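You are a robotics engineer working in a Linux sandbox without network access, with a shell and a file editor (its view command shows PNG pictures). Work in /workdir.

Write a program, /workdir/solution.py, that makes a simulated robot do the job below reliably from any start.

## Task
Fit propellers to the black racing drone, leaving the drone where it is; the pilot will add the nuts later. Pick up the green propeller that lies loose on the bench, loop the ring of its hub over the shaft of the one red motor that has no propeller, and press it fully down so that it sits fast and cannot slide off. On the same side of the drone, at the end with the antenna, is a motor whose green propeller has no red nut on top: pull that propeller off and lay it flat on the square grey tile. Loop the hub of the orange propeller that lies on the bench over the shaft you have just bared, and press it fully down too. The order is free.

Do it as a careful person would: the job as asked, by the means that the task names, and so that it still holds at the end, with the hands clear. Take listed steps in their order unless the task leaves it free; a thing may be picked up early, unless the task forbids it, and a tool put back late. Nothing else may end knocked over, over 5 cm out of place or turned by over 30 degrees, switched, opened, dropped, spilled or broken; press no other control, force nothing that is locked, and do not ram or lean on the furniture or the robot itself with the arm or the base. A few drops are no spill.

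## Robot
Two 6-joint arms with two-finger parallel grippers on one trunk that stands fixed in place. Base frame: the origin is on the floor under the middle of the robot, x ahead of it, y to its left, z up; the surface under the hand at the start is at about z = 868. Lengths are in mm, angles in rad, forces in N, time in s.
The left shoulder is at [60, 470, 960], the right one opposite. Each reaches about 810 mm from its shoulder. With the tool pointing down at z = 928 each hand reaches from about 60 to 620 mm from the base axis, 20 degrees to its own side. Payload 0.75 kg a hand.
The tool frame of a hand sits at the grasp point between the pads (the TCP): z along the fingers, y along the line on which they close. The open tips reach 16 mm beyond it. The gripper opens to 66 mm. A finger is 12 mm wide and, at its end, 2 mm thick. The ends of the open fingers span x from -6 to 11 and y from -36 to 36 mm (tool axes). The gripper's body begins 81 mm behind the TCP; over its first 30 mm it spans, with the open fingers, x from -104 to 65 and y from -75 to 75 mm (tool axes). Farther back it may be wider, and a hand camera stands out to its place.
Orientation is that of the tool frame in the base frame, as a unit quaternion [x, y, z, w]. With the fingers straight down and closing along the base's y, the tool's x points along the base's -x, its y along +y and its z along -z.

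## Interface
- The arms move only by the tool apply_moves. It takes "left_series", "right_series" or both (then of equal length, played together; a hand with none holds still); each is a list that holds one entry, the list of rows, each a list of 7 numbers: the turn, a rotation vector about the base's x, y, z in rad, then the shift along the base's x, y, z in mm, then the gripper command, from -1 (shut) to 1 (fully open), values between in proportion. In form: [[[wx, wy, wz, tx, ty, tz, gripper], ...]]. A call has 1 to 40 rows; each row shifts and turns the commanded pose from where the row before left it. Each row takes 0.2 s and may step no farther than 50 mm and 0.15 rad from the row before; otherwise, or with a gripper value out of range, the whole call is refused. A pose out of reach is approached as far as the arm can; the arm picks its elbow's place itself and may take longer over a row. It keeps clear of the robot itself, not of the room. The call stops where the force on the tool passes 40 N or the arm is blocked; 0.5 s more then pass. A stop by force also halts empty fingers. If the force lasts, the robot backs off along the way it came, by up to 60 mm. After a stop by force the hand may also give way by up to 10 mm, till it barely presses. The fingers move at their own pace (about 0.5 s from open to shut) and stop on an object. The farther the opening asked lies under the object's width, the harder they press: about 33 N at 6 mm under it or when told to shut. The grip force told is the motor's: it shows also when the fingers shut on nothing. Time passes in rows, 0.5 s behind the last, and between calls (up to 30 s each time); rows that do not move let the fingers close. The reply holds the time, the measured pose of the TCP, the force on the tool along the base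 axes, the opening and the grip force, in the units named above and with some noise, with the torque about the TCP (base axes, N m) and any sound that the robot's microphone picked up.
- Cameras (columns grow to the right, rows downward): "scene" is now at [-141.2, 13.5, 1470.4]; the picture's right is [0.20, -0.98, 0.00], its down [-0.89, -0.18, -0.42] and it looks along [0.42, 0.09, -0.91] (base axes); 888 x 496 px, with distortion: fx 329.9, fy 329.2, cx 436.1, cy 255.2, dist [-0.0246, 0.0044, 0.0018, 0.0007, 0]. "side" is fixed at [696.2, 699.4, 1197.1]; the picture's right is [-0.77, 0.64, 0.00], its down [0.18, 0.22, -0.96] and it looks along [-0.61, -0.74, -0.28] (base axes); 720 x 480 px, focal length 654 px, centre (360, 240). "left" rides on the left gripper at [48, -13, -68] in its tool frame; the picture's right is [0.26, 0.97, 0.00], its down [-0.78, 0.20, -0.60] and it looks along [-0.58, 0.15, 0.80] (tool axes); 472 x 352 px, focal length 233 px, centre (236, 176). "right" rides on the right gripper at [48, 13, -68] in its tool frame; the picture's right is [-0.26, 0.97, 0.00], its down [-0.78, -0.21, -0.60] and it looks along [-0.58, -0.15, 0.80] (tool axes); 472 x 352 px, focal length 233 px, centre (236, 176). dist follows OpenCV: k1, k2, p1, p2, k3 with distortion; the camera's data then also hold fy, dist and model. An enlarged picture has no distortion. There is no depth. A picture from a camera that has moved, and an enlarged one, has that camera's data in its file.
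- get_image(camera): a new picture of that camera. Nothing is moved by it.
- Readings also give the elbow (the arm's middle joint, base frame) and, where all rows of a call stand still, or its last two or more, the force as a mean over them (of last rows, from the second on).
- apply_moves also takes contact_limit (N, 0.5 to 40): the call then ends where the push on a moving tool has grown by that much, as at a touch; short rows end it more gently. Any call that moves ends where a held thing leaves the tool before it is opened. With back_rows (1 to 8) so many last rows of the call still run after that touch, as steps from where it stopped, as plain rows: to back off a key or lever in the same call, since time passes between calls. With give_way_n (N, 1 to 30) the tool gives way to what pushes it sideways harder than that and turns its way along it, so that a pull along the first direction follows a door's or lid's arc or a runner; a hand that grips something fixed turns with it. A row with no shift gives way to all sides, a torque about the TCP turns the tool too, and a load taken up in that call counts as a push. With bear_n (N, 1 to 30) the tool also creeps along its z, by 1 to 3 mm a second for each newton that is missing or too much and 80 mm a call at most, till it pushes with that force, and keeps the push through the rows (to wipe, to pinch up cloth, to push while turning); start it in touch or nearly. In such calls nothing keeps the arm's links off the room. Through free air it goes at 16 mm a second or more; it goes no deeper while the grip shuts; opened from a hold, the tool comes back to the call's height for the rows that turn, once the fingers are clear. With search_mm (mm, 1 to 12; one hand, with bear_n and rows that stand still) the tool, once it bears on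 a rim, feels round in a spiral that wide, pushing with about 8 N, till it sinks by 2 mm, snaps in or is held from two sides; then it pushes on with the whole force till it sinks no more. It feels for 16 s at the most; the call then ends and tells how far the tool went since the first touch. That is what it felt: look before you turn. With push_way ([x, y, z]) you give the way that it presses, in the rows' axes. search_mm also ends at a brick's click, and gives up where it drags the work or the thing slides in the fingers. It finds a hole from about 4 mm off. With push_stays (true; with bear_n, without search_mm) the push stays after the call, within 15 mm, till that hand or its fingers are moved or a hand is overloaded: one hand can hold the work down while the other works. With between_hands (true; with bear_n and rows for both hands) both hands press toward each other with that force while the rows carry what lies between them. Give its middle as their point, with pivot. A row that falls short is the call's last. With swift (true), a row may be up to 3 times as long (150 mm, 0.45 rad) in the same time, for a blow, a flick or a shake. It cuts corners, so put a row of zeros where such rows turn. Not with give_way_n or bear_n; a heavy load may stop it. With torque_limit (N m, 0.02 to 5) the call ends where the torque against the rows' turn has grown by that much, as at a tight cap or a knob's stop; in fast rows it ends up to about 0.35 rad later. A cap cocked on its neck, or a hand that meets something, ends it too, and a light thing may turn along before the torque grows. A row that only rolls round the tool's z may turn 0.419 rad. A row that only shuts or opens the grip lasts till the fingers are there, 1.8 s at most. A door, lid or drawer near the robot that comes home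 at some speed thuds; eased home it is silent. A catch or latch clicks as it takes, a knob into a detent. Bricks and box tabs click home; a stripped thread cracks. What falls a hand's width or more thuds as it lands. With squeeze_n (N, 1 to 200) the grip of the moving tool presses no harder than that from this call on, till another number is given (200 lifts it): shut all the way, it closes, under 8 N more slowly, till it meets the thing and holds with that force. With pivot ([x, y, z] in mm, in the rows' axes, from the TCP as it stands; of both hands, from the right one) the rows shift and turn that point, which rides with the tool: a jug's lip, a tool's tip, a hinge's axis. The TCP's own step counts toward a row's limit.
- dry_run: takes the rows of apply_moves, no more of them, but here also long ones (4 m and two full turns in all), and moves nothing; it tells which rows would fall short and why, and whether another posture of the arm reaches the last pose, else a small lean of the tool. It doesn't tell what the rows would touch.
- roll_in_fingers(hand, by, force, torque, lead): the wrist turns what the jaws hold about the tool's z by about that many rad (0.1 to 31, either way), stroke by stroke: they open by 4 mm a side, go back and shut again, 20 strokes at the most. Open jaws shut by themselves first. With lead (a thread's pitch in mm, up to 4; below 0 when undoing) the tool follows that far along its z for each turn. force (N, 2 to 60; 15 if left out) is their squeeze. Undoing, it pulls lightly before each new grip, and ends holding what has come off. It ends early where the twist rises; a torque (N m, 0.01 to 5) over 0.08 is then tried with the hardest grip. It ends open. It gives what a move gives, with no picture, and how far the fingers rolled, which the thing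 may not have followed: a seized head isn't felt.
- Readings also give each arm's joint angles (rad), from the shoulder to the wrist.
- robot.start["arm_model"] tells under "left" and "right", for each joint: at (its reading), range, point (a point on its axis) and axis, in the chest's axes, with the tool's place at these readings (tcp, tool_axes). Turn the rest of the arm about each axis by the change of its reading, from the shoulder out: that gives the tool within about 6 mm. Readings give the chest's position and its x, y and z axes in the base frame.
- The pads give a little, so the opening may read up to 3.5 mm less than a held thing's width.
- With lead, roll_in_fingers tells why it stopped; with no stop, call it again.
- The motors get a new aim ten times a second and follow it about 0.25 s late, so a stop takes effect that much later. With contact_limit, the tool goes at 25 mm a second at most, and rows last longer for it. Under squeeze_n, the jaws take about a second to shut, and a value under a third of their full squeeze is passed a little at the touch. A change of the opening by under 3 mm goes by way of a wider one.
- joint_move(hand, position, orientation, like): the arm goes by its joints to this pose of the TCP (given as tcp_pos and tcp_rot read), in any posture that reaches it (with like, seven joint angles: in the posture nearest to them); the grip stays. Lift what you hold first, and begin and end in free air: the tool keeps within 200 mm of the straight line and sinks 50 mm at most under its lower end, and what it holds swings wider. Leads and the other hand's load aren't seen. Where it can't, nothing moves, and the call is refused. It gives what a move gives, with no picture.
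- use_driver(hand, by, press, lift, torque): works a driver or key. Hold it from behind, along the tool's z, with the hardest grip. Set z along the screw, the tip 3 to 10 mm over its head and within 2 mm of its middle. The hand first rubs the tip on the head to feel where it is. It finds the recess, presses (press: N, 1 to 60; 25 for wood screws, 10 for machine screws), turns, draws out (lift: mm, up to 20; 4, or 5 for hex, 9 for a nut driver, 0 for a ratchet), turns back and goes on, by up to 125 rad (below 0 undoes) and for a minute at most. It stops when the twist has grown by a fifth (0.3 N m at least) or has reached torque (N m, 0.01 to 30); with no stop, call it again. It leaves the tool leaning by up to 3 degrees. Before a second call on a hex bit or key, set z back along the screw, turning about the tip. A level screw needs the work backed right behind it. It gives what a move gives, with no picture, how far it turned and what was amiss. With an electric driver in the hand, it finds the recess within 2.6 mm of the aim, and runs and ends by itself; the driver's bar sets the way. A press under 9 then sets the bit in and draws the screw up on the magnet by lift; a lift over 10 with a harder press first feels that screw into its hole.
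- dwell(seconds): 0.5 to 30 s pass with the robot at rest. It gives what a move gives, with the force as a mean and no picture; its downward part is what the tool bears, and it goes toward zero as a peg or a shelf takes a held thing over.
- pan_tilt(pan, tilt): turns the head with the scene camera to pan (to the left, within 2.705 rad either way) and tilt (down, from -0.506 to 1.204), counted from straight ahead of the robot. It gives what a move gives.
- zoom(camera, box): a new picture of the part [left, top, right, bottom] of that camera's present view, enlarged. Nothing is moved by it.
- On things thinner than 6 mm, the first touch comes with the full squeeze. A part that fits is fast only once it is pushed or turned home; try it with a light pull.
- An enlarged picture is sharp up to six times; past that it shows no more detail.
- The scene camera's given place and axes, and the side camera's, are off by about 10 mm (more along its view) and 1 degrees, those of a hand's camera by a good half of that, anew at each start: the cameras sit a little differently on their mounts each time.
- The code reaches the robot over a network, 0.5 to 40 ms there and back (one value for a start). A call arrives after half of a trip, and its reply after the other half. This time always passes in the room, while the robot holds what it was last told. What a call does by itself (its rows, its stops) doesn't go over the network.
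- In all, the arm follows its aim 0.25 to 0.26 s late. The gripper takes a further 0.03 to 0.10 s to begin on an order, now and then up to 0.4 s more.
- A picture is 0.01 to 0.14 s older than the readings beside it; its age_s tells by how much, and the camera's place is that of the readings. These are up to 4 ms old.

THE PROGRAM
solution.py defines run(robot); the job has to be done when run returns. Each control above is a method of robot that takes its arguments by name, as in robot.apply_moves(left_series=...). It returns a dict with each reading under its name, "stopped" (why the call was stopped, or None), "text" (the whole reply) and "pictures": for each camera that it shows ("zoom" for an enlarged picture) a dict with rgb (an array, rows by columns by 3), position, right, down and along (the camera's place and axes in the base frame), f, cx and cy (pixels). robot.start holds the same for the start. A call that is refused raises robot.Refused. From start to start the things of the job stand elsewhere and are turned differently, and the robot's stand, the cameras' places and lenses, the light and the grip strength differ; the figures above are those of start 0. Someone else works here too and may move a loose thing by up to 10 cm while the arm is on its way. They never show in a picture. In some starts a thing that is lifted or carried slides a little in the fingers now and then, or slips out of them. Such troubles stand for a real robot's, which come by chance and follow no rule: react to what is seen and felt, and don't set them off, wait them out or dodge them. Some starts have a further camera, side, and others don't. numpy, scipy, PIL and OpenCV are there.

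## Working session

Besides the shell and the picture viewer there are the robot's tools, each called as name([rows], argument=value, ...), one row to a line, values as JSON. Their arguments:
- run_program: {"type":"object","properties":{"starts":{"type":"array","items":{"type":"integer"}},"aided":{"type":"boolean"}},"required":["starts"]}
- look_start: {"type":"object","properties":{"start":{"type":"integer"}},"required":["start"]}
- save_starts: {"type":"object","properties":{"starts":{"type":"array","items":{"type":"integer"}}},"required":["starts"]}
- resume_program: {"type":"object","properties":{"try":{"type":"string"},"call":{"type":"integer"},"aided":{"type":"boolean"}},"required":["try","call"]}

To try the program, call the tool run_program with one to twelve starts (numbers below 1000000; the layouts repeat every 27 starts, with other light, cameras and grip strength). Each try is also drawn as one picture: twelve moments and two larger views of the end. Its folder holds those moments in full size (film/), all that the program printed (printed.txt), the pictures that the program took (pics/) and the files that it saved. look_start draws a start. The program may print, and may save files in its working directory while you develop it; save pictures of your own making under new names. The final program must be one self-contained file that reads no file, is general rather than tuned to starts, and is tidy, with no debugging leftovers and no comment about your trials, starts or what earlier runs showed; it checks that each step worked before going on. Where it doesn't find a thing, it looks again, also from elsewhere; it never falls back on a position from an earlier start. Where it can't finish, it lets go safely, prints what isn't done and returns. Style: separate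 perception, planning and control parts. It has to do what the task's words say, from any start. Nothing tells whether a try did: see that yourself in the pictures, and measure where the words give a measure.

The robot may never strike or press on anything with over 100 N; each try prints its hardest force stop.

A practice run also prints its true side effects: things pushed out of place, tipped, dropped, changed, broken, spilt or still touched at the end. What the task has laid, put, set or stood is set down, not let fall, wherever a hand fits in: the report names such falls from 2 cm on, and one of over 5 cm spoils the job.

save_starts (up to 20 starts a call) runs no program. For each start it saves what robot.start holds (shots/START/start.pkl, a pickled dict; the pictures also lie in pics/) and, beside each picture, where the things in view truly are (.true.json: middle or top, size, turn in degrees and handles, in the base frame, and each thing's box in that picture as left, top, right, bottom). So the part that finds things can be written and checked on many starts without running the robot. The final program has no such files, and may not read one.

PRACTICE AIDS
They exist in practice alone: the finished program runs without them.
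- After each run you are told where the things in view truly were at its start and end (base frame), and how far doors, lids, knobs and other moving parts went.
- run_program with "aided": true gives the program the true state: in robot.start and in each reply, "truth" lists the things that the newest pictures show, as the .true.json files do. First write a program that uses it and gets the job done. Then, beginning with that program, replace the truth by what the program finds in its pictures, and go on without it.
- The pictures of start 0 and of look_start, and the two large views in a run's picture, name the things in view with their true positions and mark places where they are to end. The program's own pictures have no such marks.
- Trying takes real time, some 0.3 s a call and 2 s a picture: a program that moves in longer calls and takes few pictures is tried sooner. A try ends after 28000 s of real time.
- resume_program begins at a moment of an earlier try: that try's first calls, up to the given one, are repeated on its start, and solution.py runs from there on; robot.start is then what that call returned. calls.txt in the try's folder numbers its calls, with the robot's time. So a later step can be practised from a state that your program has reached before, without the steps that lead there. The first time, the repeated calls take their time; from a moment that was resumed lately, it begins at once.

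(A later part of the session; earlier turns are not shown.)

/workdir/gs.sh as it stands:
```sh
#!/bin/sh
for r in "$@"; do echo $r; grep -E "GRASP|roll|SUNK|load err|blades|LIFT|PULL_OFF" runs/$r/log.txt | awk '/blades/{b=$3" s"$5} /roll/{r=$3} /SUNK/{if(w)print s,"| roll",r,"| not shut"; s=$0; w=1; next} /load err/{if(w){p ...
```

```bash
cd /workdir && ./gs.sh 030_start14 030_start15 030_start16 030_start17; cat fin/p1_geom.py fin/p3_fit.py
```

```text
030_start14
#80 SUNK [ 0.14 -0.08 0.7 ] | 62.5 s-1 roll -44 | #82 [0.63 0.23 0.51] tilt [32. -3.] w 12.3 17.1
#248 SUNK [-0.31 0.04 0.25] | 2.5 s1 roll 10 | #250 [ 0.6 -0.06 1.11] tilt [29.4 -1.6] w 11.4 15.1
#393 SUNK [-0.09 0.1 0.39] | 63.0 s1 roll -17 | #395 [0.2 0.22 0.34] tilt [31.2 -1.7] w 12.3 18.2
030_start15
#69 SUNK [0.09 0.03 0.55] | 179.5 s-1 roll -51 | #71 [0.54 0.09 0.74] tilt [32.6 -2.5] w 12.2 18.6
#212 SUNK [ 0.03 -0.05 0.43] | 119.5 s1 roll 11 | #214 [ 0.53 -0. 0.78] tilt [33.2 -2.8] w 11.8 19.5
#288 SUNK [-0.35 -0.32 0.3 ] | 60.0 s1 roll -23 | #290 [1.29 0.06 1.59] tilt [30.7 0.4] w 11.9 16.4
#365 SUNK [0.02 0.03 0.4 ] | 170.0 s1 roll -32 | #367 [1.19 0.08 0.91] tilt [30.9 0.1] w 12.2 18.8
030_start16
#67 SUNK [0. 0.16 0.54] | 177.1 s-1 roll -62 | #69 [0.49 0.1 0.62] tilt [30.2 -1.3] w 12.4 10.4
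#201 SUNK [-0.01 -0.28 0.36] | 3.0 s1 roll 14 | #203 [0.68 0.06 0.83] tilt [30.8 1. ] w 12.4 10.5
#289 SUNK [-0.17 0.02 0.46] | 177.0 s1 roll -31 | #291 [ 0.71 -0.11 0.76] tilt [32.1 1.7] w 12.4 11.4
030_start17
#63 SUNK [ 0.12 -0.17 0.78] | 179.5 s-1 roll -56 | #65 [0.71 0.14 0.61] tilt [31.2 -2.3] w 12.4 17.7
#233 SUNK [-0.34 -0.1 0.47] | 117.5 s1 roll 11 | #235 [0.39 0.08 0.91] tilt [30.3 -1.1] w 12.0 13.0
#311 SUNK [ 0.17 -0.15 0.45] | 60.0 s1 roll -29 | #313 [1.2 0.12 0.68] tilt [30. -0.4] w 12.2 15.6
"""Fits two propellers to a racing drone and lays the one taken off on the tile.

Lengths are in mm, angles in rad, forces in N.
"""
import contextlib
import itertools
import re
from dataclasses import dataclass, replace

import cv2
import numpy as np
from scipy import ndimage, optimize
from scipy.spatial.transform import Rotation

# ======================================================================
# Geometry
# ======================================================================

UP = np.array([0.0, 0.0, 1.0])


class Trouble(Exception):
    """A step did not work out."""


def unit(v):
    return v / np.linalg.norm(v, axis=-1, keepdims=True)


def heading(angle):
    """The level unit vector(s) at this angle from the base's x."""
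    return np.stack([np.cos(angle), np.sin(angle), np.zeros_like(angle, float)], -1)


def bearing(v):
    return np.arctan2(v[1], v[0])


def wrap(angle, period=2 * np.pi):
    return (angle + period / 2) % period - period / 2


def turn(rotvec):
    return Rotation.from_rotvec(rotvec).as_matrix()


def rotvec_of(matrix):
    return Rotation.from_matrix(matrix).as_rotvec()


def turn_between(a, b):
    """The smallest rotation that takes the unit vector a to b."""
    axis = np.cross(a, b)
    return turn(axis / np.sinc(np.arctan2(np.linalg.norm(axis), a @ b) / np.pi))


def angle_between(a, b):
    return np.arctan2(np.linalg.norm(np.cross(a, b)), a @ b)


def tool_axes(yaw, lean=0.0):
    """Fingers down, the hand camera on the side `yaw`, the wrist leant to that side by `lean`."""
    side = heading(yaw)
    x = side * np.cos(lean) - UP * np.sin(lean)
    z = -UP * np.cos(lean) - side * np.sin(lean)
    return np.column_stack([x, np.cross(z, x), z])


@dataclass
class Pose:
    place: np.ndarray
    axes: np.ndarray
    quality: float = 0.0

    @property
    def axis(self):
        return self.axes[:, 2]

    def at(self, local):
        return self.place + np.asarray(local, float) @ self.axes.T

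    def local(self, points):
        return (points - self.place) @ self.axes

    def carry(self, pose):
        """A pose given in this frame, in the base frame."""
        return replace(pose, place=self.at(pose.place), axes=self.axes @ pose.axes)

    def relate(self, pose):
        """A pose given in the base frame, in this frame."""
        return replace(pose, place=self.local(pose.place), axes=self.axes.T @ pose.axes)


def best_of(poses):
    return max(poses, key=lambda pose: pose.quality)


@dataclass
class View:
    """A pinhole camera, with the picture that it took if there is one."""
    position: np.ndarray
    axes: np.ndarray        # columns: right, down, along
    f: float
    centre: np.ndarray
    size: np.ndarray
    rgb: np.ndarray = None
    clear: np.ndarray = None    # the pixels that nothing known is in front of

    @classmethod
    def of(cls, picture):
        axes = np.column_stack([picture[k] for k in ("right", "down", "along")])
        rgb = np.asarray(picture["rgb"], np.float32)
        return cls(np.array(picture["position"], float), Rotation.from_matrix(axes).as_matrix(),
                   picture["f"], np.array([picture["cx"], picture["cy"]]),
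                   np.array(rgb.shape[1::-1]), rgb, np.pad(np.ones(np.array(rgb.shape[:2]) - 6, np.uint8), 3))

    def project(self, points):
        local = (points - self.position) @ self.axes
        return self.centre + self.f * local[..., :2] / np.maximum(local[..., 2:], 1.0)

    def ray(self, pixels):
        flat = (np.asarray(pixels) - self.centre) / self.f
        return np.concatenate([flat, np.ones_like(flat[..., :1])], -1) @ self.axes.T

    def on_level(self, pixels, z):
        ray = self.ray(pixels)
        return self.position + ray * (z - self.position[2]) / ray[..., 2:]

    def scale(self, point):
        """Pixels per mm at this point."""
        return self.f / ((point - self.position) @ self.axes[:, 2])

    def shows(self, pixels):
        cells = np.clip(pixels, 0, self.size - 1).astype(int)
        return self.clear[cells[..., 1], cells[..., 0]] > 0

    def behind(self, bodies):
        """This view without what these convex bodies hide."""
        clear = self.clear.copy()
        for points in bodies:
            hull = cv2.convexHull(np.clip(self.project(points), -2e4, 2e4).astype(np.int32))
            cv2.fillConvexPoly(clear, hull, 0)
            cv2.polylines(clear, [hull], True, 0, 6)
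        return replace(self, clear=clear)

    def without(self, tint):
        """This view without what has this tint."""
        tinted = cv2.dilate((tint(cv2.blur(self.rgb, (3, 3))) > 0.5).astype(np.uint8), np.ones((5, 5), np.uint8))
        return replace(self, clear=self.clear * (1 - tinted))


class Chain:
    """The kinematics of one arm."""

    def __init__(self, model, chest, chest_axes):
        self.used = [i for i, (low, high) in enumerate(model["range"]) if high > low]
        axes = np.array(chest_axes, float)
        self.zero = np.array(model["at"])[self.used]
        self.limits = np.array(model["range"])[self.used]
        self.points = np.array(model["point"])[self.used] @ axes + chest
        self.axes = unit(np.array(model["axis"])[self.used] @ axes)
        self.tcp = np.array(model["tcp"]) @ axes + chest
        self.tool = Rotation.from_matrix((np.array(model["tool_axes"]) @ axes).T).as_matrix()
        self.shoulder, elbow, wrist = self.points[[1, 2, 4]]
        self.span = np.linalg.norm(elbow - self.shoulder) + np.linalg.norm(wrist - elbow)
        self.hand_length = np.linalg.norm(self.tcp - wrist)

    def forward(self, q):
        """The TCP, the tool's axes and the Jacobian at these joint angles."""
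        rot, shift, axes, points = np.eye(3), np.zeros(3), [], []
        for axis, point, angle in zip(self.axes, self.points, q - self.zero):
            axes.append(rot @ axis)
            points.append(rot @ point + shift)
            step = turn(axis * angle)
            shift = shift + rot @ (point - step @ point)
            rot = rot @ step
        tcp, axes = rot @ self.tcp + shift, np.array(axes)
        return tcp, rot @ self.tool, np.vstack([np.cross(axes, tcp - points).T, axes.T])

    def spare_reach(self, tcp, axes):
        return self.span - np.linalg.norm(tcp - self.hand_length * axes[:, 2] - self.shoulder)


# ======================================================================
# Perception: fitting outlines
# ======================================================================

def sample(image, pixels):
    """The image's values at these pixel positions, interpolated."""
    flat = (np.asarray(pixels, np.float32) - 0.5).reshape(-1, 2)
    padded = np.resize(flat, (-(-len(flat) // 1024), 1024, 2))
    values = cv2.remap(image, padded, None, cv2.INTER_LINEAR, borderMode=cv2.BORDER_REPLICATE)
    return values.reshape(-1, *image.shape[2:])[:len(flat)].reshape(*pixels.shape[:-1], *image.shape[2:])


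def blur(image, sigma):
    return cv2.GaussianBlur(image, (0, 0), float(sigma))


def any_edge(inside, outside):
    return np.linalg.norm(inside - outside, axis=-1) / ((inside + outside).mean(-1) + 60.0)


def faint_edge(inside, outside):
    return 5.0 * any_edge(inside, outside)


def dark_inside(inside, outside):
    return 1.7 * np.maximum((outside - inside).mean(-1), 0) / ((inside + outside).mean(-1) + 30.0)


def coloured_inside(colour):
    def cue(inside, outside):
        inner, outer = (np.linalg.norm(chroma(side) - chroma(colour), axis=-1) for side in (inside, outside))
        return 3.0 * np.maximum(outer - inner, 0)
    return cue


@dataclass
class Part:
    """A convex piece of a thing, and how its outline shows in a picture."""
    points: np.ndarray
    cue: callable
    weight: float = 1.0
    above: float = -np.inf      # only the outline above this height is a real one


def outline(view, part, pose, spacing=3.0):
    """Points of the part that lie on its outline in this view, their pixels and outward normals."""
    pixels = view.project(pose.at(part.points))
    hull = cv2.convexHull(pixels.astype(np.float32), returnPoints=False)[:, 0]
    hull = np.r_[hull, hull[0]]
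    sides = np.diff(pixels[hull], axis=0) + 1e-9
    along = np.r_[0, np.cumsum(np.linalg.norm(sides, axis=1))]
    stops = np.linspace(0, along[-1], int(np.clip(along[-1] / spacing, 16, 240)), endpoint=False)
    side = np.searchsorted(along, stops, "right") - 1
    share = ((stops - along[side]) / np.diff(along)[side])[:, None]
    local = part.points[hull[side]] * (1 - share) + part.points[hull[side + 1]] * share
    normals = unit(sides[side, ::-1] * [1, -1])
    pixels = view.project(pose.at(local))
    good = view.shows(pixels) & (local[:, 2] > part.above)
    return local[good], pixels[good], normals[good]


def edge_strength(image, cue, pixels, normals, gap):
    return cue(sample(image, pixels - gap * normals), sample(image, pixels + gap * normals))


def search_pose(view, parts, pose, reach, depth):
    """The place within `reach` across the view and `depth` along it where the outlines match best."""
    span = reach * view.scale(pose.place)
    step = max(1.5, span / 14)
    image = blur(view.rgb, 0.55 * step)
    ticks = np.arange(-14, 15) * step
    ticks = ticks[abs(ticks) <= abs(span) + 1e-6]
    shifts = np.stack(np.meshgrid(ticks, ticks), -1).reshape(-1, 1, 2)
    sight = unit(pose.place - view.position)
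    found = []
    for farther in np.linspace(-depth, depth, 7 if depth > 5 else 3):
        trial = replace(pose, place=pose.place + farther * sight)
        score, total = np.zeros(len(shifts)), 1e-6
        for part in parts:
            _, pixels, normals = outline(view, part, trial, 2 * step)
            if len(pixels):
                strength = edge_strength(image, part.cue, pixels + shifts, normals, step)
                score += part.weight * np.tanh(strength / 0.25).sum(1)
                total += part.weight * len(pixels)
        best = np.argmax(score)
        place = trial.place + view.axes[:, :2] @ shifts[best, 0] / view.scale(trial.place)
        found.append(replace(pose, place=place, quality=score[best] / total))
    return best_of(found)


def find_edges(image, cue, pixels, normals, reach):
    """How far along each normal the edge lies, and how much to trust it."""
    offsets = np.arange(-reach - 1, reach + 1.01, 0.5)
    points = pixels[:, None] + offsets[:, None] * normals[:, None]
    strength = edge_strength(image, cue, points, normals[:, None], 1.25)
    peak = np.argmax((strength * np.exp(-0.5 * (offsets / (1.3 * reach)) ** 2))[:, 2:-2], 1) + 2
    change = edge_strength(image, lambda a, b: ((a - b) ** 2).sum(-1), points, normals[:, None], 0.75)
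    found = offsets[peak]
    for _ in range(3):
        mass = change * np.exp(-0.5 * ((offsets - found[:, None]) / 1.2) ** 2) + 1e-9
        found = (mass * offsets).sum(1) / mass.sum(1)
    return found, np.tanh(strength[np.arange(len(peak)), peak] / 0.15)


def edge_equations(view, image, part, pose, reach):
    """For each outline point: how it moves with the pose, its miss, its trust and its weight."""
    local, pixels, normals = outline(view, part, pose)
    if not len(local):
        return np.zeros((0, 9))
    arms = local @ pose.axes.T
    motions = [*np.eye(3), *(np.cross(axis, arms) * 0.01 for axis in pose.axes.T)]
    moves = [((view.project(pose.place + arms + 0.1 * motion) - pixels) * normals).sum(1) * 10 for motion in motions]
    return np.column_stack([*moves, *find_edges(image, part.cue, pixels, normals, reach),
                            np.full(len(local), part.weight)])


def refine_pose(sights, pose, tilt=0.0, spin=0.0, reaches=(6, 4, 3, 2.5, 2.5, 2.5)):
    """Moves the pose until its outlines lie on the edges; `tilt` and `spin` are how unsure its axes are."""
    images = [blur(view.rgb, 0.8) for view, _ in sights]
    stiffness = np.diag([0.02] * 3 + [8e-4 / max(unsure, 1e-5) ** 2 for unsure in (tilt, tilt, spin)])
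    turned = np.zeros(3)
    for reach in reaches:
        table = np.vstack([edge_equations(view, image, part, pose, reach)
                           for (view, parts), image in zip(sights, images) for part in parts])
        if len(table) < 20:
            return replace(pose, quality=0.0)
        rows, (misses, trust, weights) = table[:, :6], table[:, 6:].T
        step = np.zeros(6)
        for _ in range(8):
            weight = weights * trust / (1 + ((misses - rows @ step) / (0.25 * reach)) ** 2) ** 2
            step = np.linalg.solve(rows.T @ (rows * weight[:, None]) + stiffness,
                                   rows.T @ (weight * misses) - stiffness @ np.r_[0, 0, 0, turned])
        turned += step[3:]
        pose = replace(pose, place=pose.place + step[:3], axes=pose.axes @ turn(step[3:] * 0.01),
                       quality=np.average(trust * (abs(misses - rows @ step) < 1.0), weights=weights))
    return pose


def hub_parts(paint):
    return [Part(HUB_BODY, coloured_inside(paint.hub)),
            Part(HUB_BODY[HUB_BODY[:, 2] > HUB_MIDDLE[2]], any_edge, 0.4),
            Part(revolve((BORE_RADIUS, HUB_HEIGHT)), any_edge, 0.7)]


BELL_PARTS = [Part(BELL_BODY, coloured_inside(MOTOR_RED)),
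              Part(revolve((11.24, 0)), dark_inside, 0.7),
              Part(revolve((13.09, 0)), any_edge, 0.3)]
SHAFT_PARTS = [Part(SHAFT_BODY, any_edge), Part(revolve((SHAFT_DOT, SHAFT_TOP[2])), dark_inside, 2.0)]
TILE_PARTS = [Part(np.array([(x, y, 0.0) for x in (-1, 1) for y in (-1, 1)]) * TILE_SIDE / 2, faint_edge)]


def fit_hub(view, guess, reach, depth, tilt):
    parts = hub_parts(guess.paint)
    pose = refine_pose([(view, parts)], search_pose(view, parts, guess, reach, depth))
    return refine_pose([(view, parts)], pose, tilt)


def fit_bell(view, guess, reach, depth, tilt):
    return refine_pose([(view, BELL_PARTS)], search_pose(view, BELL_PARTS, guess, reach, depth), tilt)


def fit_motor(view, guess, reach, depth, tilt):
    bell = fit_bell(view, guess, reach, depth, tilt)
    return refine_pose([(view, BELL_PARTS + SHAFT_PARTS)], bell, tilt, reaches=(9, 6, 4, 3, 2.5, 2.5))


def fit_fingers(wide, wide_width, near, near_width):
    """Where the fingertips are, from a view of the open and one of the nearly shut fingers."""
    sights = [(view, [Part(body, dark_inside, above=-11.5) for body in finger_bodies(width, 12)])
              for view, width in ((wide, wide_width), (near, near_width))]
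    pose = search_pose(*sights[0], Pose(np.zeros(3), np.eye(3)), 13, 15)
    pose = refine_pose(sights[:1], search_pose(*sights[0], pose, 3, 3), reaches=(8, 6, 4, 3))
    return refine_pose(sights, search_pose(*sights[1], pose, 1.5, 0), reaches=(6, 4, 3, 3))


def fit_blades(view, hub):
    """The propeller with this hub, turned so that its blades lie on those in the view."""
    colours = chroma(blur(view.rgb, 0.5 * view.scale(hub.place)))
    likeness = -np.linalg.norm(colours - chroma(hub.paint.blade), axis=-1)
    angles = np.radians(np.arange(0, 360, 0.5))
    turns = turn(angles[:, None] * UP)
    found = []
    for sense in (1, -1):
        inner, outer = (view.project(hub.at(blade_edges(np.arange(10, 58, 1.5), sense, inset) @ turns.swapaxes(1, 2)))
                        for inset in (1.2, -1.2))
        seen = view.shows(inner) & view.shows(outer)
        votes = np.tanh((sample(likeness, inner) - sample(likeness, outer)) / 0.05) * seen
        score = votes.sum(1).reshape(3, -1).sum(0) / (seen.sum(1).reshape(3, -1).sum(0) + 10)
        score = ndimage.gaussian_filter1d(score, 2, mode="wrap")
        found.append(replace(hub, axes=hub.axes @ turns[score.argmax()], sense=sense, quality=score.max()))
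    return best_of(found)


def fit_shaft_top(view, motor, reach=2.5):
    """The motor shifted so that its shaft ends in the black dot seen, which also shows through a hub's bore."""
    grey = blur(view.rgb.mean(-1), 1.0)
    top = motor.at(SHAFT_TOP)
    ticks = np.arange(-reach, reach + 0.01, 0.05)
    shifts = np.stack(np.meshgrid(ticks, ticks), -1) @ motor.axes[:, :2].T
    ring = heading(np.linspace(0, 2 * np.pi, 40, endpoint=False)) @ motor.axes.T
    middles = view.project(top + shifts)[:, :, None] - view.project(top)
    inner, outer = (sample(grey, middles + view.project(top + (SHAFT_DOT + side) * ring)) for side in (-0.17, 0.17))
    score = ndimage.gaussian_filter(np.tanh(2.5 * (outer - inner) / (outer + inner + 20)).mean(-1), 1.5)
    best = np.unravel_index(score.argmax(), score.shape)
    return replace(motor, place=motor.place + shifts[best], quality=score[best])
```

run_program(starts=[18,19,20,21,22,23])

```text
start 18: the program ran to its end; ended at 570 s after 381 calls; force stops 0; side effects: none; picture: runs/031_start18/film.png
truly, at the start (base frame, mm): front left motor middle [283.0, 89.0, 889.0], turned to -0.0 degrees (shut 0.0, open 360.0); rear left propeller middle [410.0, -25.0, 901.0], turned -90.0 degrees; fireproof tile middle [399.0, 375.0, 871.0], turned -90.0 degrees; rear left motor middle [398.0, -30.0, 889.0], turned to -0.0 degrees (shut 0.0, open 360.0); front left propeller middle [405.0, -172.0, 873.0], turned -30.0 degrees; racing drone middle [421.0, 99.0, 887.0], turned -135.0 degrees; anticlockwise spare propeller middle [439.0, -285.0, 873.0], turned -90.0 degrees; drone antenna middle [504.0, 41.0, 940.0], turned -135.0 degrees; front right motor middle [445.0, 239.0, 890.0], turned to -0.0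 degrees (shut 0.0, open 360.0); front right propeller middle [450.0, 255.0, 899.0], turned -85.0 degrees; front right propeller nut middle [457.0, 244.0, 905.0], turned -85.0 degrees; drone battery socket middle [496.0, 11.0, 889.0], turned to -0.0 degrees (shut 0.0, open 25.0); plywood strip middle [552.0, -133.0, 877.0], turned -117.0 degrees; rear right propeller nut middle [548.0, 112.0, 908.0], turned -90.0 degrees; rear right propeller middle [547.0, 98.0, 901.0], turned -90.0 degrees; rear right motor middle [548.0, 112.0, 889.0], turned to -0.0 degrees (shut 0.0, open 360.0)
truly, at the end (base frame, mm): front left motor middle [286.0, 90.0, 889.0], turned to -7.6 degrees (shut 0.0, open 360.0); rear left propeller middle [403.0, 382.0, 879.0], turned -38.0 degrees; fireproof tile middle [398.0, 375.0, 871.0], turned -90.0 degrees; rear left motor middle [401.0, -29.0, 889.0], turned to -2.6 degrees (shut 0.0, open 360.0); front right propeller nut middle [459.0, 245.0, 905.0], turned -85.0 degrees; front right propeller middle [452.0, 256.0, 899.0], turned -85.0 degrees; front right motor middle [448.0, 240.0, 890.0], turned to 0.0 degrees (shut 0.0, open 360.0); front left propeller middle [287.0, 102.0, 901.0], turned 21.0 degrees; racing drone middle [424.0, 100.0, 887.0], turned -135.0 degrees; pencil middle [520.0, 460.0, 872.0], turned -30.0 degrees; anticlockwise spare propeller middle [392.0, -37.0, 901.0], turned -71.0 degrees; drone antenna middle [507.0, 42.0, 940.0], turned -135.0 degrees; rear right propeller nut middle [550.0, 114.0, 908.0], turned -90.0 degrees; rear right propeller middle [549.0, 99.0, 901.0], turned -90.0 degrees; rear right motor middle [550.0, 114.0, 889.0], turned to -0.0 degrees (shut 0.0, open 360.0); plywood strip middle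 [552.0, -133.0, 877.0], turned -117.0 degrees
truly, parts that move: front left motor turns from 0 (shut) to 360 (open) degrees: -0 at the start, -7.6 to -0 on the way, -7.6 at the end; rear left motor turns from 0 (shut) to 360 (open) degrees: -0 at the start, -3.5 to 4.8 on the way, -2.6 at the end; front right motor turns from 0 (shut) to 360 (open) degrees: -0 at the start, -0 to -0 on the way, 0 at the end; drone battery socket turns from 0 (shut) to 25 (open) degrees: -0 at the start, -0.3 to -0 on the way, -0.3 at the end; rear right motor turns from 0 (shut) to 360 (open) degrees: -0 at the start, -0 to -0 on the way, -0 at the end; tape measure hook slides from 0 (shut) to 50 (open) mm: -0 at the start, -0 to -0 on the way, -0 at the end
Done: fitting the green propeller.
Done: laying the rear propeller on the tile.
Done: fitting the orange propeller.
END t=562 calls 381 cpu 46
#147 heard: snap; #222 heard: pop; #365 heard: snap

start 19: the program ran to its end; ended at 558 s after 378 calls; force stops 0; side effects: none; picture: runs/031_start19/film.png
truly, at the start (base frame, mm): front left motor middle [233.0, 89.0, 889.0], turned to -0.0 degrees (shut 0.0, open 360.0); rear left propeller middle [360.0, -25.0, 901.0], turned -90.0 degrees; fireproof tile middle [349.0, 375.0, 871.0], turned -90.0 degrees; rear left motor middle [348.0, -30.0, 889.0], turned to -0.0 degrees (shut 0.0, open 360.0); front left propeller middle [355.0, -172.0, 873.0], turned -30.0 degrees; racing drone middle [371.0, 99.0, 887.0], turned -135.0 degrees; drone antenna middle [454.0, 41.0, 940.0], turned -135.0 degrees; front right propeller nut middle [407.0, 244.0, 905.0], turned -85.0 degrees; front right propeller middle [400.0, 255.0, 899.0], turned -85.0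 degrees; front right motor middle [395.0, 239.0, 890.0], turned to -0.0 degrees (shut 0.0, open 360.0); drone battery socket middle [446.0, 11.0, 889.0], turned to -0.0 degrees (shut 0.0, open 25.0); anticlockwise spare propeller middle [389.0, -285.0, 873.0], turned -90.0 degrees; rear right propeller nut middle [498.0, 112.0, 908.0], turned -90.0 degrees; rear right propeller middle [497.0, 98.0, 901.0], turned -90.0 degrees; plywood strip middle [502.0, -133.0, 877.0], turned -117.0 degrees; rear right motor middle [498.0, 112.0, 889.0], turned to -0.0 degrees (shut 0.0, open 360.0)
truly, at the end (base frame, mm): front left motor middle [234.0, 91.0, 889.0], turned to 7.5 degrees (shut 0.0, open 360.0); rear left propeller middle [356.0, 383.0, 879.0], turned -45.0 degrees; fireproof tile middle [374.0, 392.0, 871.0], turned -91.0 degrees; rear left motor middle [348.0, -28.0, 889.0], turned to -6.7 degrees (shut 0.0, open 360.0); front right propeller nut middle [409.0, 245.0, 905.0], turned -86.0 degrees; front right propeller middle [402.0, 256.0, 899.0], turned -86.0 degrees; front right motor middle [397.0, 240.0, 890.0], turned to -0.0 degrees (shut 0.0, open 360.0); front left propeller middle [232.0, 103.0, 901.0], turned 35.0 degrees; racing drone middle [372.0, 100.0, 887.0], turned -135.0 degrees; pencil middle [470.0, 460.0, 872.0], turned -30.0 degrees; rear right propeller nut middle [499.0, 113.0, 908.0], turned -90.0 degrees; drone antenna middle [454.0, 41.0, 940.0], turned -135.0 degrees; rear right propeller middle [497.0, 98.0, 901.0], turned -90.0 degrees; rear right motor middle [499.0, 113.0, 889.0], turned to 0.0 degrees (shut 0.0, open 360.0); plywood strip middle [502.0, -133.0, 877.0], turned -117.0 degrees; tape measure middle [554.0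, -196.0, 881.0], turned -114.0 degrees
truly, parts that move: front left motor turns from 0 (shut) to 360 (open) degrees: -0 at the start, -0 to 7.5 on the way, 7.5 at the end; rear left motor turns from 0 (shut) to 360 (open) degrees: -0 at the start, -6.7 to 0.5 on the way, -6.7 at the end; front right motor turns from 0 (shut) to 360 (open) degrees: -0 at the start, -0 to -0 on the way, -0 at the end; drone battery socket turns from 0 (shut) to 25 (open) degrees: -0 at the start, -0.2 to -0 on the way, -0.2 at the end; rear right motor turns from 0 (shut) to 360 (open) degrees: -0 at the start, -0 to -0 on the way, 0 at the end; tape measure hook slides from 0 (shut) to 50 (open) mm: -0 at the start, -0 to -0 on the way, -0 at the end; kitchen scale tare button slides from 0 (shut) to 2 (open) mm: -0 at the start, -0 to -0 on the way, -0 at the end
Done: fitting the green propeller.
Done: laying the rear propeller on the tile.
Done: fitting the orange propeller.
END t=553 calls 378 cpu 39
#134 heard: snap; #202 heard: pop; #362 heard: snap

start 20: the program ran to its end; ended at 1064 s after 689 calls; force stops 0; side effects: none; picture: runs/031_start20/film.png
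truly, at the start (base frame, mm): front left motor middle [183.0, 89.0, 889.0], turned to -0.0 degrees (shut 0.0, open 360.0); rear left propeller middle [310.0, -25.0, 901.0], turned -90.0 degrees; fireproof tile middle [299.0, 375.0, 871.0], turned -90.0 degrees; rear left motor middle [298.0, -30.0, 889.0], turned to -0.0 degrees (shut 0.0, open 360.0); drone antenna middle [404.0, 41.0, 940.0], turned -135.0 degrees; racing drone middle [321.0, 99.0, 887.0], turned -135.0 degrees; front right propeller nut middle [357.0, 244.0, 905.0], turned -85.0 degrees; front right propeller middle [350.0, 255.0, 899.0], turned -85.0 degrees; rear right propeller nut middle [448.0, 112.0, 908.0], turned -90.0 degrees; front right motor middle [345.0, 239.0, 890.0], turned to -0.0 degrees (shut 0.0, open 360.0); rear right propeller middle [447.0, 98.0, 901.0], turned -90.0 degrees; rear right motor middle [448.0, 112.0, 889.0], turned to -0.0 degrees (shut 0.0, open 360.0); drone battery socket middle [396.0, 11.0, 889.0], turned to -0.0 degrees (shut 0.0, open 25.0); tape wad middle [485.0, 152.0, 871.0], turned -90.0 degrees; front left propeller middle [305.0, -172.0, 873.0], turned -30.0 degrees; sanding sponge middle [528.0, 216.0, 881.0]
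truly, at the end (base frame, mm): front left motor middle [186.0, 94.0, 889.0], turned to -4.5 degrees (shut 0.0, open 360.0); rear left propeller middle [305.0, 373.0, 879.0], turned -51.0 degrees; fireproof tile middle [299.0, 374.0, 871.0], turned -90.0 degrees; rear left motor middle [303.0, -24.0, 889.0], turned to -13.3 degrees (shut 0.0, open 360.0); front right propeller nut middle [358.0, 251.0, 905.0], turned -85.0 degrees; front right propeller middle [351.0, 262.0, 899.0], turned -85.0 degrees; front right motor middle [347.0, 246.0, 890.0], turned to -0.0 degrees (shut 0.0, open 360.0); rear right propeller nut middle [451.0, 120.0, 908.0], turned -89.0 degrees; rear right propeller middle [449.0, 105.0, 901.0], turned -89.0 degrees; pencil middle [420.0, 460.0, 872.0], turned -30.0 degrees; racing drone middle [324.0, 105.0, 887.0], turned -134.0 degrees; drone antenna middle [407.0, 48.0, 940.0], turned -134.0 degrees; rear right motor middle [451.0, 120.0, 889.0], turned to 0.1 degrees (shut 0.0, open 360.0); sanding sponge middle [528.0, 216.0, 881.0]; tape measure middle [504.0, -196.0, 881.0], turned -114.0 degrees; tape measure hook middle [517.0, -216.0, 881.0], slid to -0.0 (shut 0.0, open 50.0)
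truly, parts that move: front left motor turns from 0 (shut) to 360 (open) degrees: -0 at the start, -4.6 to 0.1 on the way, -4.5 at the end; rear left motor turns from 0 (shut) to 360 (open) degrees: -0 at the start, -13.6 to -0 on the way, -13.3 at the end; front right motor turns from 0 (shut) to 360 (open) degrees: -0 at the start, -0 to -0 on the way, -0 at the end; rear right motor turns from 0 (shut) to 360 (open) degrees: -0 at the start, -0 to 0.1 on the way, 0.1 at the end; drone battery socket turns from 0 (shut) to 25 (open) degrees: -0 at the start, -0.3 to -0 on the way, -0.3 at the end; tape measure hook slides from 0 (shut) to 50 (open) mm: -0 at the start, -0 to -0 on the way, -0 at the end; kitchen scale tare button slides from 0 (shut) to 2 (open) mm: -0 at the start, -0 to -0 on the way, -0 at the end
Done: fitting the green propeller.
Done: laying the rear propeller on the tile.
Done: fitting the orange propeller.
END t=1056 calls 689 cpu 67
#149 heard: snap; #228 heard: pop; #464 heard: snap; #466 heard: pop; #521 heard: snap; #526 heard: pop; #575 heard: snap; #579 heard: pop; #581 heard: snap; #583 heard: pop; #626 heard: snap; #628 heard: pop; #674 heard: snap

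start 21: the program ran to its end; ended at 1013 s after 677 calls; force stops 0; side effects: prop fl on the floor; picture: runs/031_start21/film.png
truly, at the start (base frame, mm): front left motor middle [233.0, 139.0, 889.0], turned to -0.0 degrees (shut 0.0, open 360.0); rear left propeller middle [360.0, 25.0, 901.0], turned -90.0 degrees; fireproof tile middle [349.0, 425.0, 871.0], turned -90.0 degrees; rear left motor middle [348.0, 20.0, 889.0], turned to -0.0 degrees (shut 0.0, open 360.0); front right propeller nut middle [407.0, 294.0, 905.0], turned -85.0 degrees; front right propeller middle [400.0, 305.0, 899.0], turned -85.0 degrees; front right motor middle [395.0, 289.0, 890.0], turned to -0.0 degrees (shut 0.0, open 360.0); racing drone middle [371.0, 149.0, 887.0], turned -135.0 degrees; front left propeller middle [355.0, -122.0, 873.0], turned -30.0 degrees; drone antenna middle [454.0, 91.0, 940.0], turned -135.0 degrees; rear right propeller nut middle [498.0, 162.0, 908.0], turned -90.0 degrees; rear right propeller middle [497.0, 148.0, 901.0], turned -90.0 degrees; rear right motor middle [498.0, 162.0, 889.0], turned to -0.0 degrees (shut 0.0, open 360.0); drone battery socket middle [446.0, 61.0, 889.0], turned to -0.0 degrees (shut 0.0, open 25.0); tape wad middle [535.0, 202.0, 871.0], turned -90.0 degrees; anticlockwise spare propeller middle [389.0, -235.0, 873.0], turned -90.0 degrees
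truly, at the end (base frame, mm): front left motor middle [233.0, 137.0, 889.0], turned to -0.0 degrees (shut 0.0, open 360.0); rear left propeller middle [359.0, 432.0, 879.0], turned -77.0 degrees; fireproof tile middle [349.0, 425.0, 871.0], turned -90.0 degrees; rear left motor middle [349.0, 19.0, 889.0], turned to -27.6 degrees (shut 0.0, open 360.0); front right propeller nut middle [406.0, 293.0, 905.0], turned -85.0 degrees; front right propeller middle [399.0, 304.0, 899.0], turned -85.0 degrees; front right motor middle [394.0, 288.0, 890.0], turned to -0.0 degrees (shut 0.0, open 360.0); racing drone middle [371.0, 148.0, 887.0], turned -134.0 degrees; drone antenna middle [454.0, 90.0, 940.0], turned -134.0 degrees; rear right propeller nut middle [498.0, 162.0, 908.0], turned -90.0 degrees; rear right propeller middle [497.0, 147.0, 901.0], turned -90.0 degrees; rear right motor middle [498.0, 162.0, 889.0], turned to -0.0 degrees (shut 0.0, open 360.0); tape wad middle [535.0, 202.0, 871.0], turned -90.0 degrees; sanding sponge middle [578.0, 266.0, 881.0]; pencil middle [470.0, 510.0, 872.0], turned -30.0 degrees; drone battery socket middle [446.0, 61.0, 889.0], turned to -0.2 degrees (shut 0.0, open 25.0)
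truly, parts that move: front left motor turns from 0 (shut) to 360 (open) degrees: -0 at the start, -0 to -0 on the way, -0 at the end; rear left motor turns from 0 (shut) to 360 (open) degrees: -0 at the start, -29.6 to -0 on the way, -27.6 at the end; front right motor turns from 0 (shut) to 360 (open) degrees: -0 at the start, -0 to -0 on the way, -0 at the end; rear right motor turns from 0 (shut) to 360 (open) degrees: -0 at the start, -0 to -0 on the way, -0 at the end; drone battery socket turns from 0 (shut) to 25 (open) degrees: -0 at the start, -0.2 to -0 on the way, -0.2 at the end; tape measure hook slides from 0 (shut) to 50 (open) mm: -0 at the start, -0 to -0 on the way, -0 at the end; kitchen scale tare button slides from 0 (shut) to 2 (open) mm: -0 at the start, -0 to -0 on the way, -0 at the end
Not done: fitting the green propeller, as the green propeller is not to be seen.
Done: laying the rear propeller on the tile.
Done: fitting the orange propeller.
END t=1007 calls 677 cpu 72
#59 STOP stopped in row 7 (right hand): the held thing left the tool; the comma; #59 TROUBLE the right arm was stopped: stopped in row 7 (right hand): th; #60 TROUBLE the green propeller has left the fingers; #165 STOP stopped in row 11 (right hand): the held thing left the tool; the comm; #165 heard: thud, thud; #165 TROUBLE the right arm was stopped: stopped in row 11 (right hand): t; #166 TROUBLE the green propeller has left the fingers; #184 TROUBLE the green propeller is not to be seen; #202 TROUBLE the green propeller is not to be seen; #220 TROUBLE the green propeller is not to be seen; #291 heard: pop; #573 heard: snap; #595 TROUBLE the green propeller is not to be seen; #613 TROUBLE the green propeller is not to be seen

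start 22: the program ran to its end; ended at 940 s after 605 calls; force stops 0; side effects: none; picture: runs/031_start22/film.png
truly, at the start (base frame, mm): front left motor middle [283.0, 89.0, 889.0], turned to -0.0 degrees (shut 0.0, open 360.0); rear left propeller middle [410.0, -25.0, 901.0], turned -90.0 degrees; fireproof tile middle [399.0, 375.0, 871.0], turned -90.0 degrees; rear left motor middle [398.0, -30.0, 889.0], turned to -0.0 degrees (shut 0.0, open 360.0); racing drone middle [421.0, 99.0, 887.0], turned -135.0 degrees; front left propeller middle [405.0, -172.0, 873.0], turned -30.0 degrees; drone antenna middle [504.0, 41.0, 940.0], turned -135.0 degrees; front right propeller middle [450.0, 255.0, 899.0], turned -85.0 degrees; front right propeller nut middle [457.0, 244.0, 905.0], turned -85.0 degrees; front right motor middle [445.0, 239.0, 890.0], turned to -0.0 degrees (shut 0.0, open 360.0); drone battery socket middle [496.0, 11.0, 889.0], turned to -0.0 degrees (shut 0.0, open 25.0); rear right propeller nut middle [548.0, 112.0, 908.0], turned -90.0 degrees; rear right propeller middle [547.0, 98.0, 901.0], turned -90.0 degrees; rear right motor middle [548.0, 112.0, 889.0], turned to -0.0 degrees (shut 0.0, open 360.0); anticlockwise spare propeller middle [439.0, -285.0, 873.0], turned -90.0 degrees; plywood strip middle [552.0, -133.0, 877.0], turned -117.0 degrees
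truly, at the end (base frame, mm): front left motor middle [284.0, 87.0, 889.0], turned to -0.7 degrees (shut 0.0, open 360.0); rear left propeller middle [410.0, 380.0, 879.0], turned -43.0 degrees; fireproof tile middle [399.0, 375.0, 871.0], turned -90.0 degrees; rear left motor middle [400.0, -31.0, 889.0], turned to 15.6 degrees (shut 0.0, open 360.0); front right propeller nut middle [457.0, 243.0, 905.0], turned -85.0 degrees; front right propeller middle [450.0, 254.0, 899.0], turned -85.0 degrees; front right motor middle [445.0, 238.0, 890.0], turned to 0.0 degrees (shut 0.0, open 360.0); front left propeller middle [284.0, 99.0, 901.0], turned 26.0 degrees; racing drone middle [422.0, 97.0, 887.0], turned -134.0 degrees; pencil middle [520.0, 460.0, 872.0], turned -30.0 degrees; anticlockwise spare propeller middle [390.0, -38.0, 901.0], turned -82.0 degrees; drone antenna middle [505.0, 40.0, 940.0], turned -134.0 degrees; rear right propeller nut middle [549.0, 112.0, 908.0], turned -90.0 degrees; rear right propeller middle [547.0, 97.0, 901.0], turned -90.0 degrees; rear right motor middle [549.0, 112.0, 889.0], turned to 0.1 degrees (shut 0.0, open 360.0); plywood strip middle [552.0, -133.0, 877.0], turned -117.0 degrees
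truly, parts that move: front left motor turns from 0 (shut) to 360 (open) degrees: -0 at the start, -1.6 to 0.6 on the way, -0.7 at the end; rear left motor turns from 0 (shut) to 360 (open) degrees: -0 at the start, -4.1 to 17.7 on the way, 15.6 at the end; front right motor turns from 0 (shut) to 360 (open) degrees: -0 at the start, -0 to -0 on the way, 0 at the end; drone battery socket turns from 0 (shut) to 25 (open) degrees: -0 at the start, -0.3 to -0 on the way, -0.3 at the end; rear right motor turns from 0 (shut) to 360 (open) degrees: -0 at the start, -0 to 0.1 on the way, 0.1 at the end; tape measure hook slides from 0 (shut) to 50 (open) mm: -0 at the start, -0 to -0 on the way, -0 at the end; kitchen scale tare button slides from 0 (shut) to 2 (open) mm: -0 at the start, -0 to -0 on the way, -0 at the end
Done: fitting the green propeller.
Done: laying the rear propeller on the tile.
Done: fitting the orange propeller.
END t=932 calls 605 cpu 57
#145 heard: snap; #209 heard: pop; #589 heard: snap

start 23: the program ran to its end; ended at 917 s after 736 calls; force stops 0; side effects: prop fl tipped; prop fl on the floor; picture: runs/031_start23/film.png
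truly, at the start (base frame, mm): front left motor middle [233.0, 89.0, 889.0], turned to -0.0 degrees (shut 0.0, open 360.0); rear left propeller middle [360.0, -25.0, 901.0], turned -90.0 degrees; fireproof tile middle [349.0, 375.0, 871.0], turned -90.0 degrees; rear left motor middle [348.0, -30.0, 889.0], turned to -0.0 degrees (shut 0.0, open 360.0); racing drone middle [371.0, 99.0, 887.0], turned -135.0 degrees; drone antenna middle [454.0, 41.0, 940.0], turned -135.0 degrees; front left propeller middle [355.0, -172.0, 873.0], turned -30.0 degrees; front right propeller nut middle [407.0, 244.0, 905.0], turned -85.0 degrees; front right propeller middle [400.0, 255.0, 899.0], turned -85.0 degrees; front right motor middle [395.0, 239.0, 890.0], turned to -0.0 degrees (shut 0.0, open 360.0); drone battery socket middle [446.0, 11.0, 889.0], turned to -0.0 degrees (shut 0.0, open 25.0); rear right propeller nut middle [498.0, 112.0, 908.0], turned -90.0 degrees; rear right propeller middle [497.0, 98.0, 901.0], turned -90.0 degrees; rear right motor middle [498.0, 112.0, 889.0], turned to -0.0 degrees (shut 0.0, open 360.0); anticlockwise spare propeller middle [389.0, -285.0, 873.0], turned -90.0 degrees; tape wad middle [535.0, 152.0, 871.0], turned -90.0 degrees
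truly, at the end (base frame, mm): front left motor middle [233.0, 84.0, 889.0], turned to -0.0 degrees (shut 0.0, open 360.0); rear left propeller middle [357.0, 383.0, 879.0], turned -45.0 degrees; fireproof tile middle [349.0, 375.0, 871.0], turned -90.0 degrees; rear left motor middle [349.0, -34.0, 889.0], turned to -83.8 degrees (shut 0.0, open 360.0); front right propeller nut middle [405.0, 241.0, 905.0], turned -85.0 degrees; front right propeller middle [397.0, 252.0, 899.0], turned -85.0 degrees; front right motor middle [393.0, 236.0, 890.0], turned to -0.0 degrees (shut 0.0, open 360.0); racing drone middle [371.0, 95.0, 887.0], turned -134.0 degrees; pencil middle [470.0, 460.0, 872.0], turned -30.0 degrees; rear right propeller nut middle [497.0, 110.0, 908.0], turned -89.0 degrees; rear right propeller middle [496.0, 96.0, 901.0], turned -89.0 degrees; drone antenna middle [454.0, 38.0, 940.0], turned -134.0 degrees; rear right motor middle [497.0, 110.0, 889.0], turned to 0.0 degrees (shut 0.0, open 360.0); plywood strip middle [502.0, -133.0, 877.0], turned -117.0 degrees; tape measure middle [554.0, -196.0, 881.0], turned -114.0 degrees; tape measure hook middle [567.0, -216.0, 881.0], slid to -0.0 (shut 0.0, open 50.0)
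truly, parts that move: front left motor turns from 0 (shut) to 360 (open) degrees: -0 at the start, -0 to -0 on the way, -0 at the end; rear left motor turns from 0 (shut) to 360 (open) degrees: -0 at the start, -83.8 to 1.4 on the way, -83.8 at the end; front right motor turns from 0 (shut) to 360 (open) degrees: -0 at the start, -0 to -0 on the way, -0 at the end; drone battery socket turns from 0 (shut) to 25 (open) degrees: -0 at the start, -0.3 to -0 on the way, -0.3 at the end; rear right motor turns from 0 (shut) to 360 (open) degrees: -0 at the start, -0 to -0 on the way, 0 at the end; tape measure hook slides from 0 (shut) to 50 (open) mm: -0 at the start, -0 to -0 on the way, -0 at the end; kitchen scale tare button slides from 0 (shut) to 2 (open) mm: -0 at the start, -0 to -0 on the way, -0 at the end
Not done: fitting the green propeller, as the green propeller is not to be seen.
Done: laying the rear propeller on the tile.
Not done: fitting the orange propeller, as the orange propeller is not to be seen.
END t=917 calls 736 cpu 67
#68 STOP stopped in row 10 (right hand): the held thing left the tool; the comm; #68 heard: thud; #68 TROUBLE the right arm was stopped: stopped in row 10 (right hand): t; #69 TROUBLE the green propeller has left the fingers; #87 TROUBLE the green propeller is not to be seen; #105 TROUBLE the green propeller is not to be seen; #123 TROUBLE the green propeller is not to be seen; #141 TROUBLE the green propeller is not to be seen; #201 heard: pop; #392 TROUBLE the right camera does not find the orange propeller; #550 TROUBLE the orange propeller is not to be seen; #568 TROUBLE the green propeller is not to be seen; #586 TROUBLE the green propeller is not to be seen; #604 TROUBLE the green propeller is not to be seen
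```

```bash
cd /workdir; grep -v creep runs/031_start23/log.txt | sed -n '20,110p' | cut -c1-200
```

```text
#18   grip 66.0 66.0 0.3
#20   grip 17.0 16.8 0.1
#21   fingers [ 3.6  -5.86  5.86] q 0.71 66.0 16.8
#21 FIND_PROPELLER t=16
#22   travel right [ 314. -193.  983.] miss [ 6.5  3.  -2.7] rot 0.1
#23   props ['green', False] {} (350,-171 0.80)
#24   hub [ 348.67 -171.28  871.93] tilt [-1.3  0.3] q 0.70
#25   blades 64.0 sense -1 q 0.75
#25 GRASP t=17
#25   roll -48
#26   travel right [ 348. -171.  917.] miss [-4.9 -5.1  3.2] rot 0.7
#27   hub [ 343.85 -166.98  871.49] tilt [-2.7  0.1] q 0.80
#28   blades 64.5 sense -1 q 0.65
#28   roll -48
#29   travel right [ 343. -167.  898.] miss [1.2 2.9 4.4] rot 0.7
#30   hub [ 342.56 -166.03  872.55] tilt [-2.7  1.7] q 0.94
#31     nudge [ -2.1  -1.5 -11.3] got [ -0.7  -0.8 -12.4] F [2.4 2.3 7. ]
#32   hub [ 341.68 -165.35  872.25] tilt [-2.   2.3] q 0.81
#33     nudge [-1.7 -0.2 -7.8] got [-1.  -0.5 -6.9] F [1.9 2.8 6.9]
#33 SINK_ROUND_HUB t=25
#34   hub [ 340.86 -164.94  871.92] tilt [-2.5  1.4] q 0.75
#40   hub [ 340.72 -164.6   872.07] tilt [-2.8  1.4] q 0.75
#46   hub [ 340.62 -164.52  871.94] tilt [-2.5  1. ] q 0.76
#52   hub [ 340.5  -164.41  872.05] tilt [-2.4  1. ] q 0.76
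#58   hub [ 340.44 -164.18  872.06] tilt [-2.4  1.1] q 0.74
#62   hub [ 340.59 -164.3   871.93] tilt [-2.6  1.1] q 0.75
#62   SUNK [ 0.38 -0.01  0.56]
#63   grip 9.0 12.4 12.6
#64   hub [ 340.51 -164.59  872.28] tilt [-2.3  1.8] q 0.80
#64   load err [0.34 0.14 0.1 ] tilt [30.6 -1.7] w 12.4 12.6
#64 LIFT t=82
#65     nudge [ 0.  0. 10.] got [ 0.2 -0.3  9.7] F [  0.3  -2.4 -10.1]
#66   hub [ 340.68 -165.01  882.03] tilt [-1.5  3.5] q 0.80
#66   load err [0.34 0.16 0.05] tilt [30.6 -1.8] w 12.4 12.4
#67   travel right [ 341. -165.  951.] miss [ 1.1  3.5 -1.6] rot 0.3
#67 FIND_MOTOR t=85
#68 STOP stopped in row 10 (right hand): the held thing left the tool; the comm
#68 heard: thud
#68 TROUBLE the right arm was stopped: stopped in row 10 (right hand): t
#69   hub [217.17  27.43 952.56] tilt [0.1 1.3] q 0.19
#69   hub [217.65  26.   958.88] tilt [1.3 2. ] q 0.17
#69   hub [217.35  26.72 955.38] tilt [0.5 2.5] q 0.19
#69 TROUBLE the green propeller has left the fingers
#70   grip 26.0 26.4 0.0
#71     nudge [ 0.  0. 15.] got [-0.3 -1.5 12.6] F [-0.3 -2.  -9.2]
#72   travel right [ 219.   29. 1043.] miss [1.4 4.9 4.1] rot 0.5
#73   travel right [ 330. -300. 1120.] miss [ 0.3  2.2 16.4] rot 1.7
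#75   props ['green', True] {} (355,-23 0.79) (501,125 0.59)
#75   props ['green', True] {} (356,-24 0.80) (502,126 0.52)
#75   props ['green', False] {} 
#75   props ['green', False] {} 
#76   travel left [ 330.  420. 1120.] miss [ 3.6 -0.7  0.9] rot 0.4
#77   travel right [ 330. -420. 1120.] miss [ 1.9 -1.7  2.7] rot 0.4
#81   props ['green', True] {} (358,-23 0.79) (504,127 0.60)
#81   props ['green', True] {} (358,-22 0.78) (504,128 0.54)
#81   props ['green', False] {} 
#81   props ['green', False] {} 
#82   travel left [ 330.  240. 1120.] miss [-5.3  4.  -1.6] rot 0.5
#83   travel right [ 330. -240. 1120.] miss [-5.1 -6.1 -2.5] rot 0.6
#87   props ['green', True] {} (354,-24 0.79) (500,116 0.58)
#87   props ['green', True] {} (354,-24 0.79) (498,122 0.36)
#87   props ['green', False] {} 
#87   props ['green', False] {} 
#87 TROUBLE the green propeller is not to be seen
#88   travel left [ 330.  300. 1120.] miss [ 6.3 -6.6 -0.4] rot 0.6
#89   travel right [ 330. -300. 1120.] miss [4.7 5.7 0.2] rot 0.6
#93   props ['green', True] {} (355,-22 0.79) (503,124 0.62)
#93   props ['green', True] {} (355,-24 0.80) (501,126 0.52)
#93   props ['green', False] {} 
#93   props ['green', False] {} 
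#94   travel left [ 330.  420. 1120.] miss [-1.3  0.1  1. ] rot 0.6
#95   travel right [ 330. -420. 1120.] miss [ 0.1 -0.1  4.2] rot 0.6
#99   props ['green', True] {} (358,-23 0.78) (504,127 0.60)
#99   props ['green', True] {} (356,-22 0.78) (506,120 0.53)
#99   props ['green', False] {} 
#99   props ['green', False] {} 
#100   travel left [ 330.  240. 1120.] miss [-5.   7.4 -1. ] rot 0.8
#101   travel right [ 330. -240. 1120.] miss [-2.7 -6.5 -3.3] rot 0.7
#105   props ['green', True] {} (354,-24 0.79) (498,124 0.58)
#105   props ['green', True] {} (354,-24 0.79) (498,122 0.36)
#105   props ['green', False] {} 
#105   props ['green', False] {} 
#105 TROUBLE the green propeller is not to be seen
#106   travel left [ 330.  300. 1120.] miss [ 4.5 -8.9 -0.7] rot 0.9
#107   travel right [ 330. -300. 1120.] miss [3.4 6.2 0.6] rot 0.7
#111   props ['green', True] {} (355,-23 0.79) (503,123 0.63)
#111   props ['green', True] {} (355,-24 0.79) (501,126 0.51)
#111   props ['green', False] {} 
#111   props ['green', False] {} 
#112   travel left [ 330.  420. 1120.] miss [1.2 0.7 1.9] rot 0.3
#113   travel right [ 330. -420. 1120.] miss [0.2 1.4 2.5] rot 0.3
```

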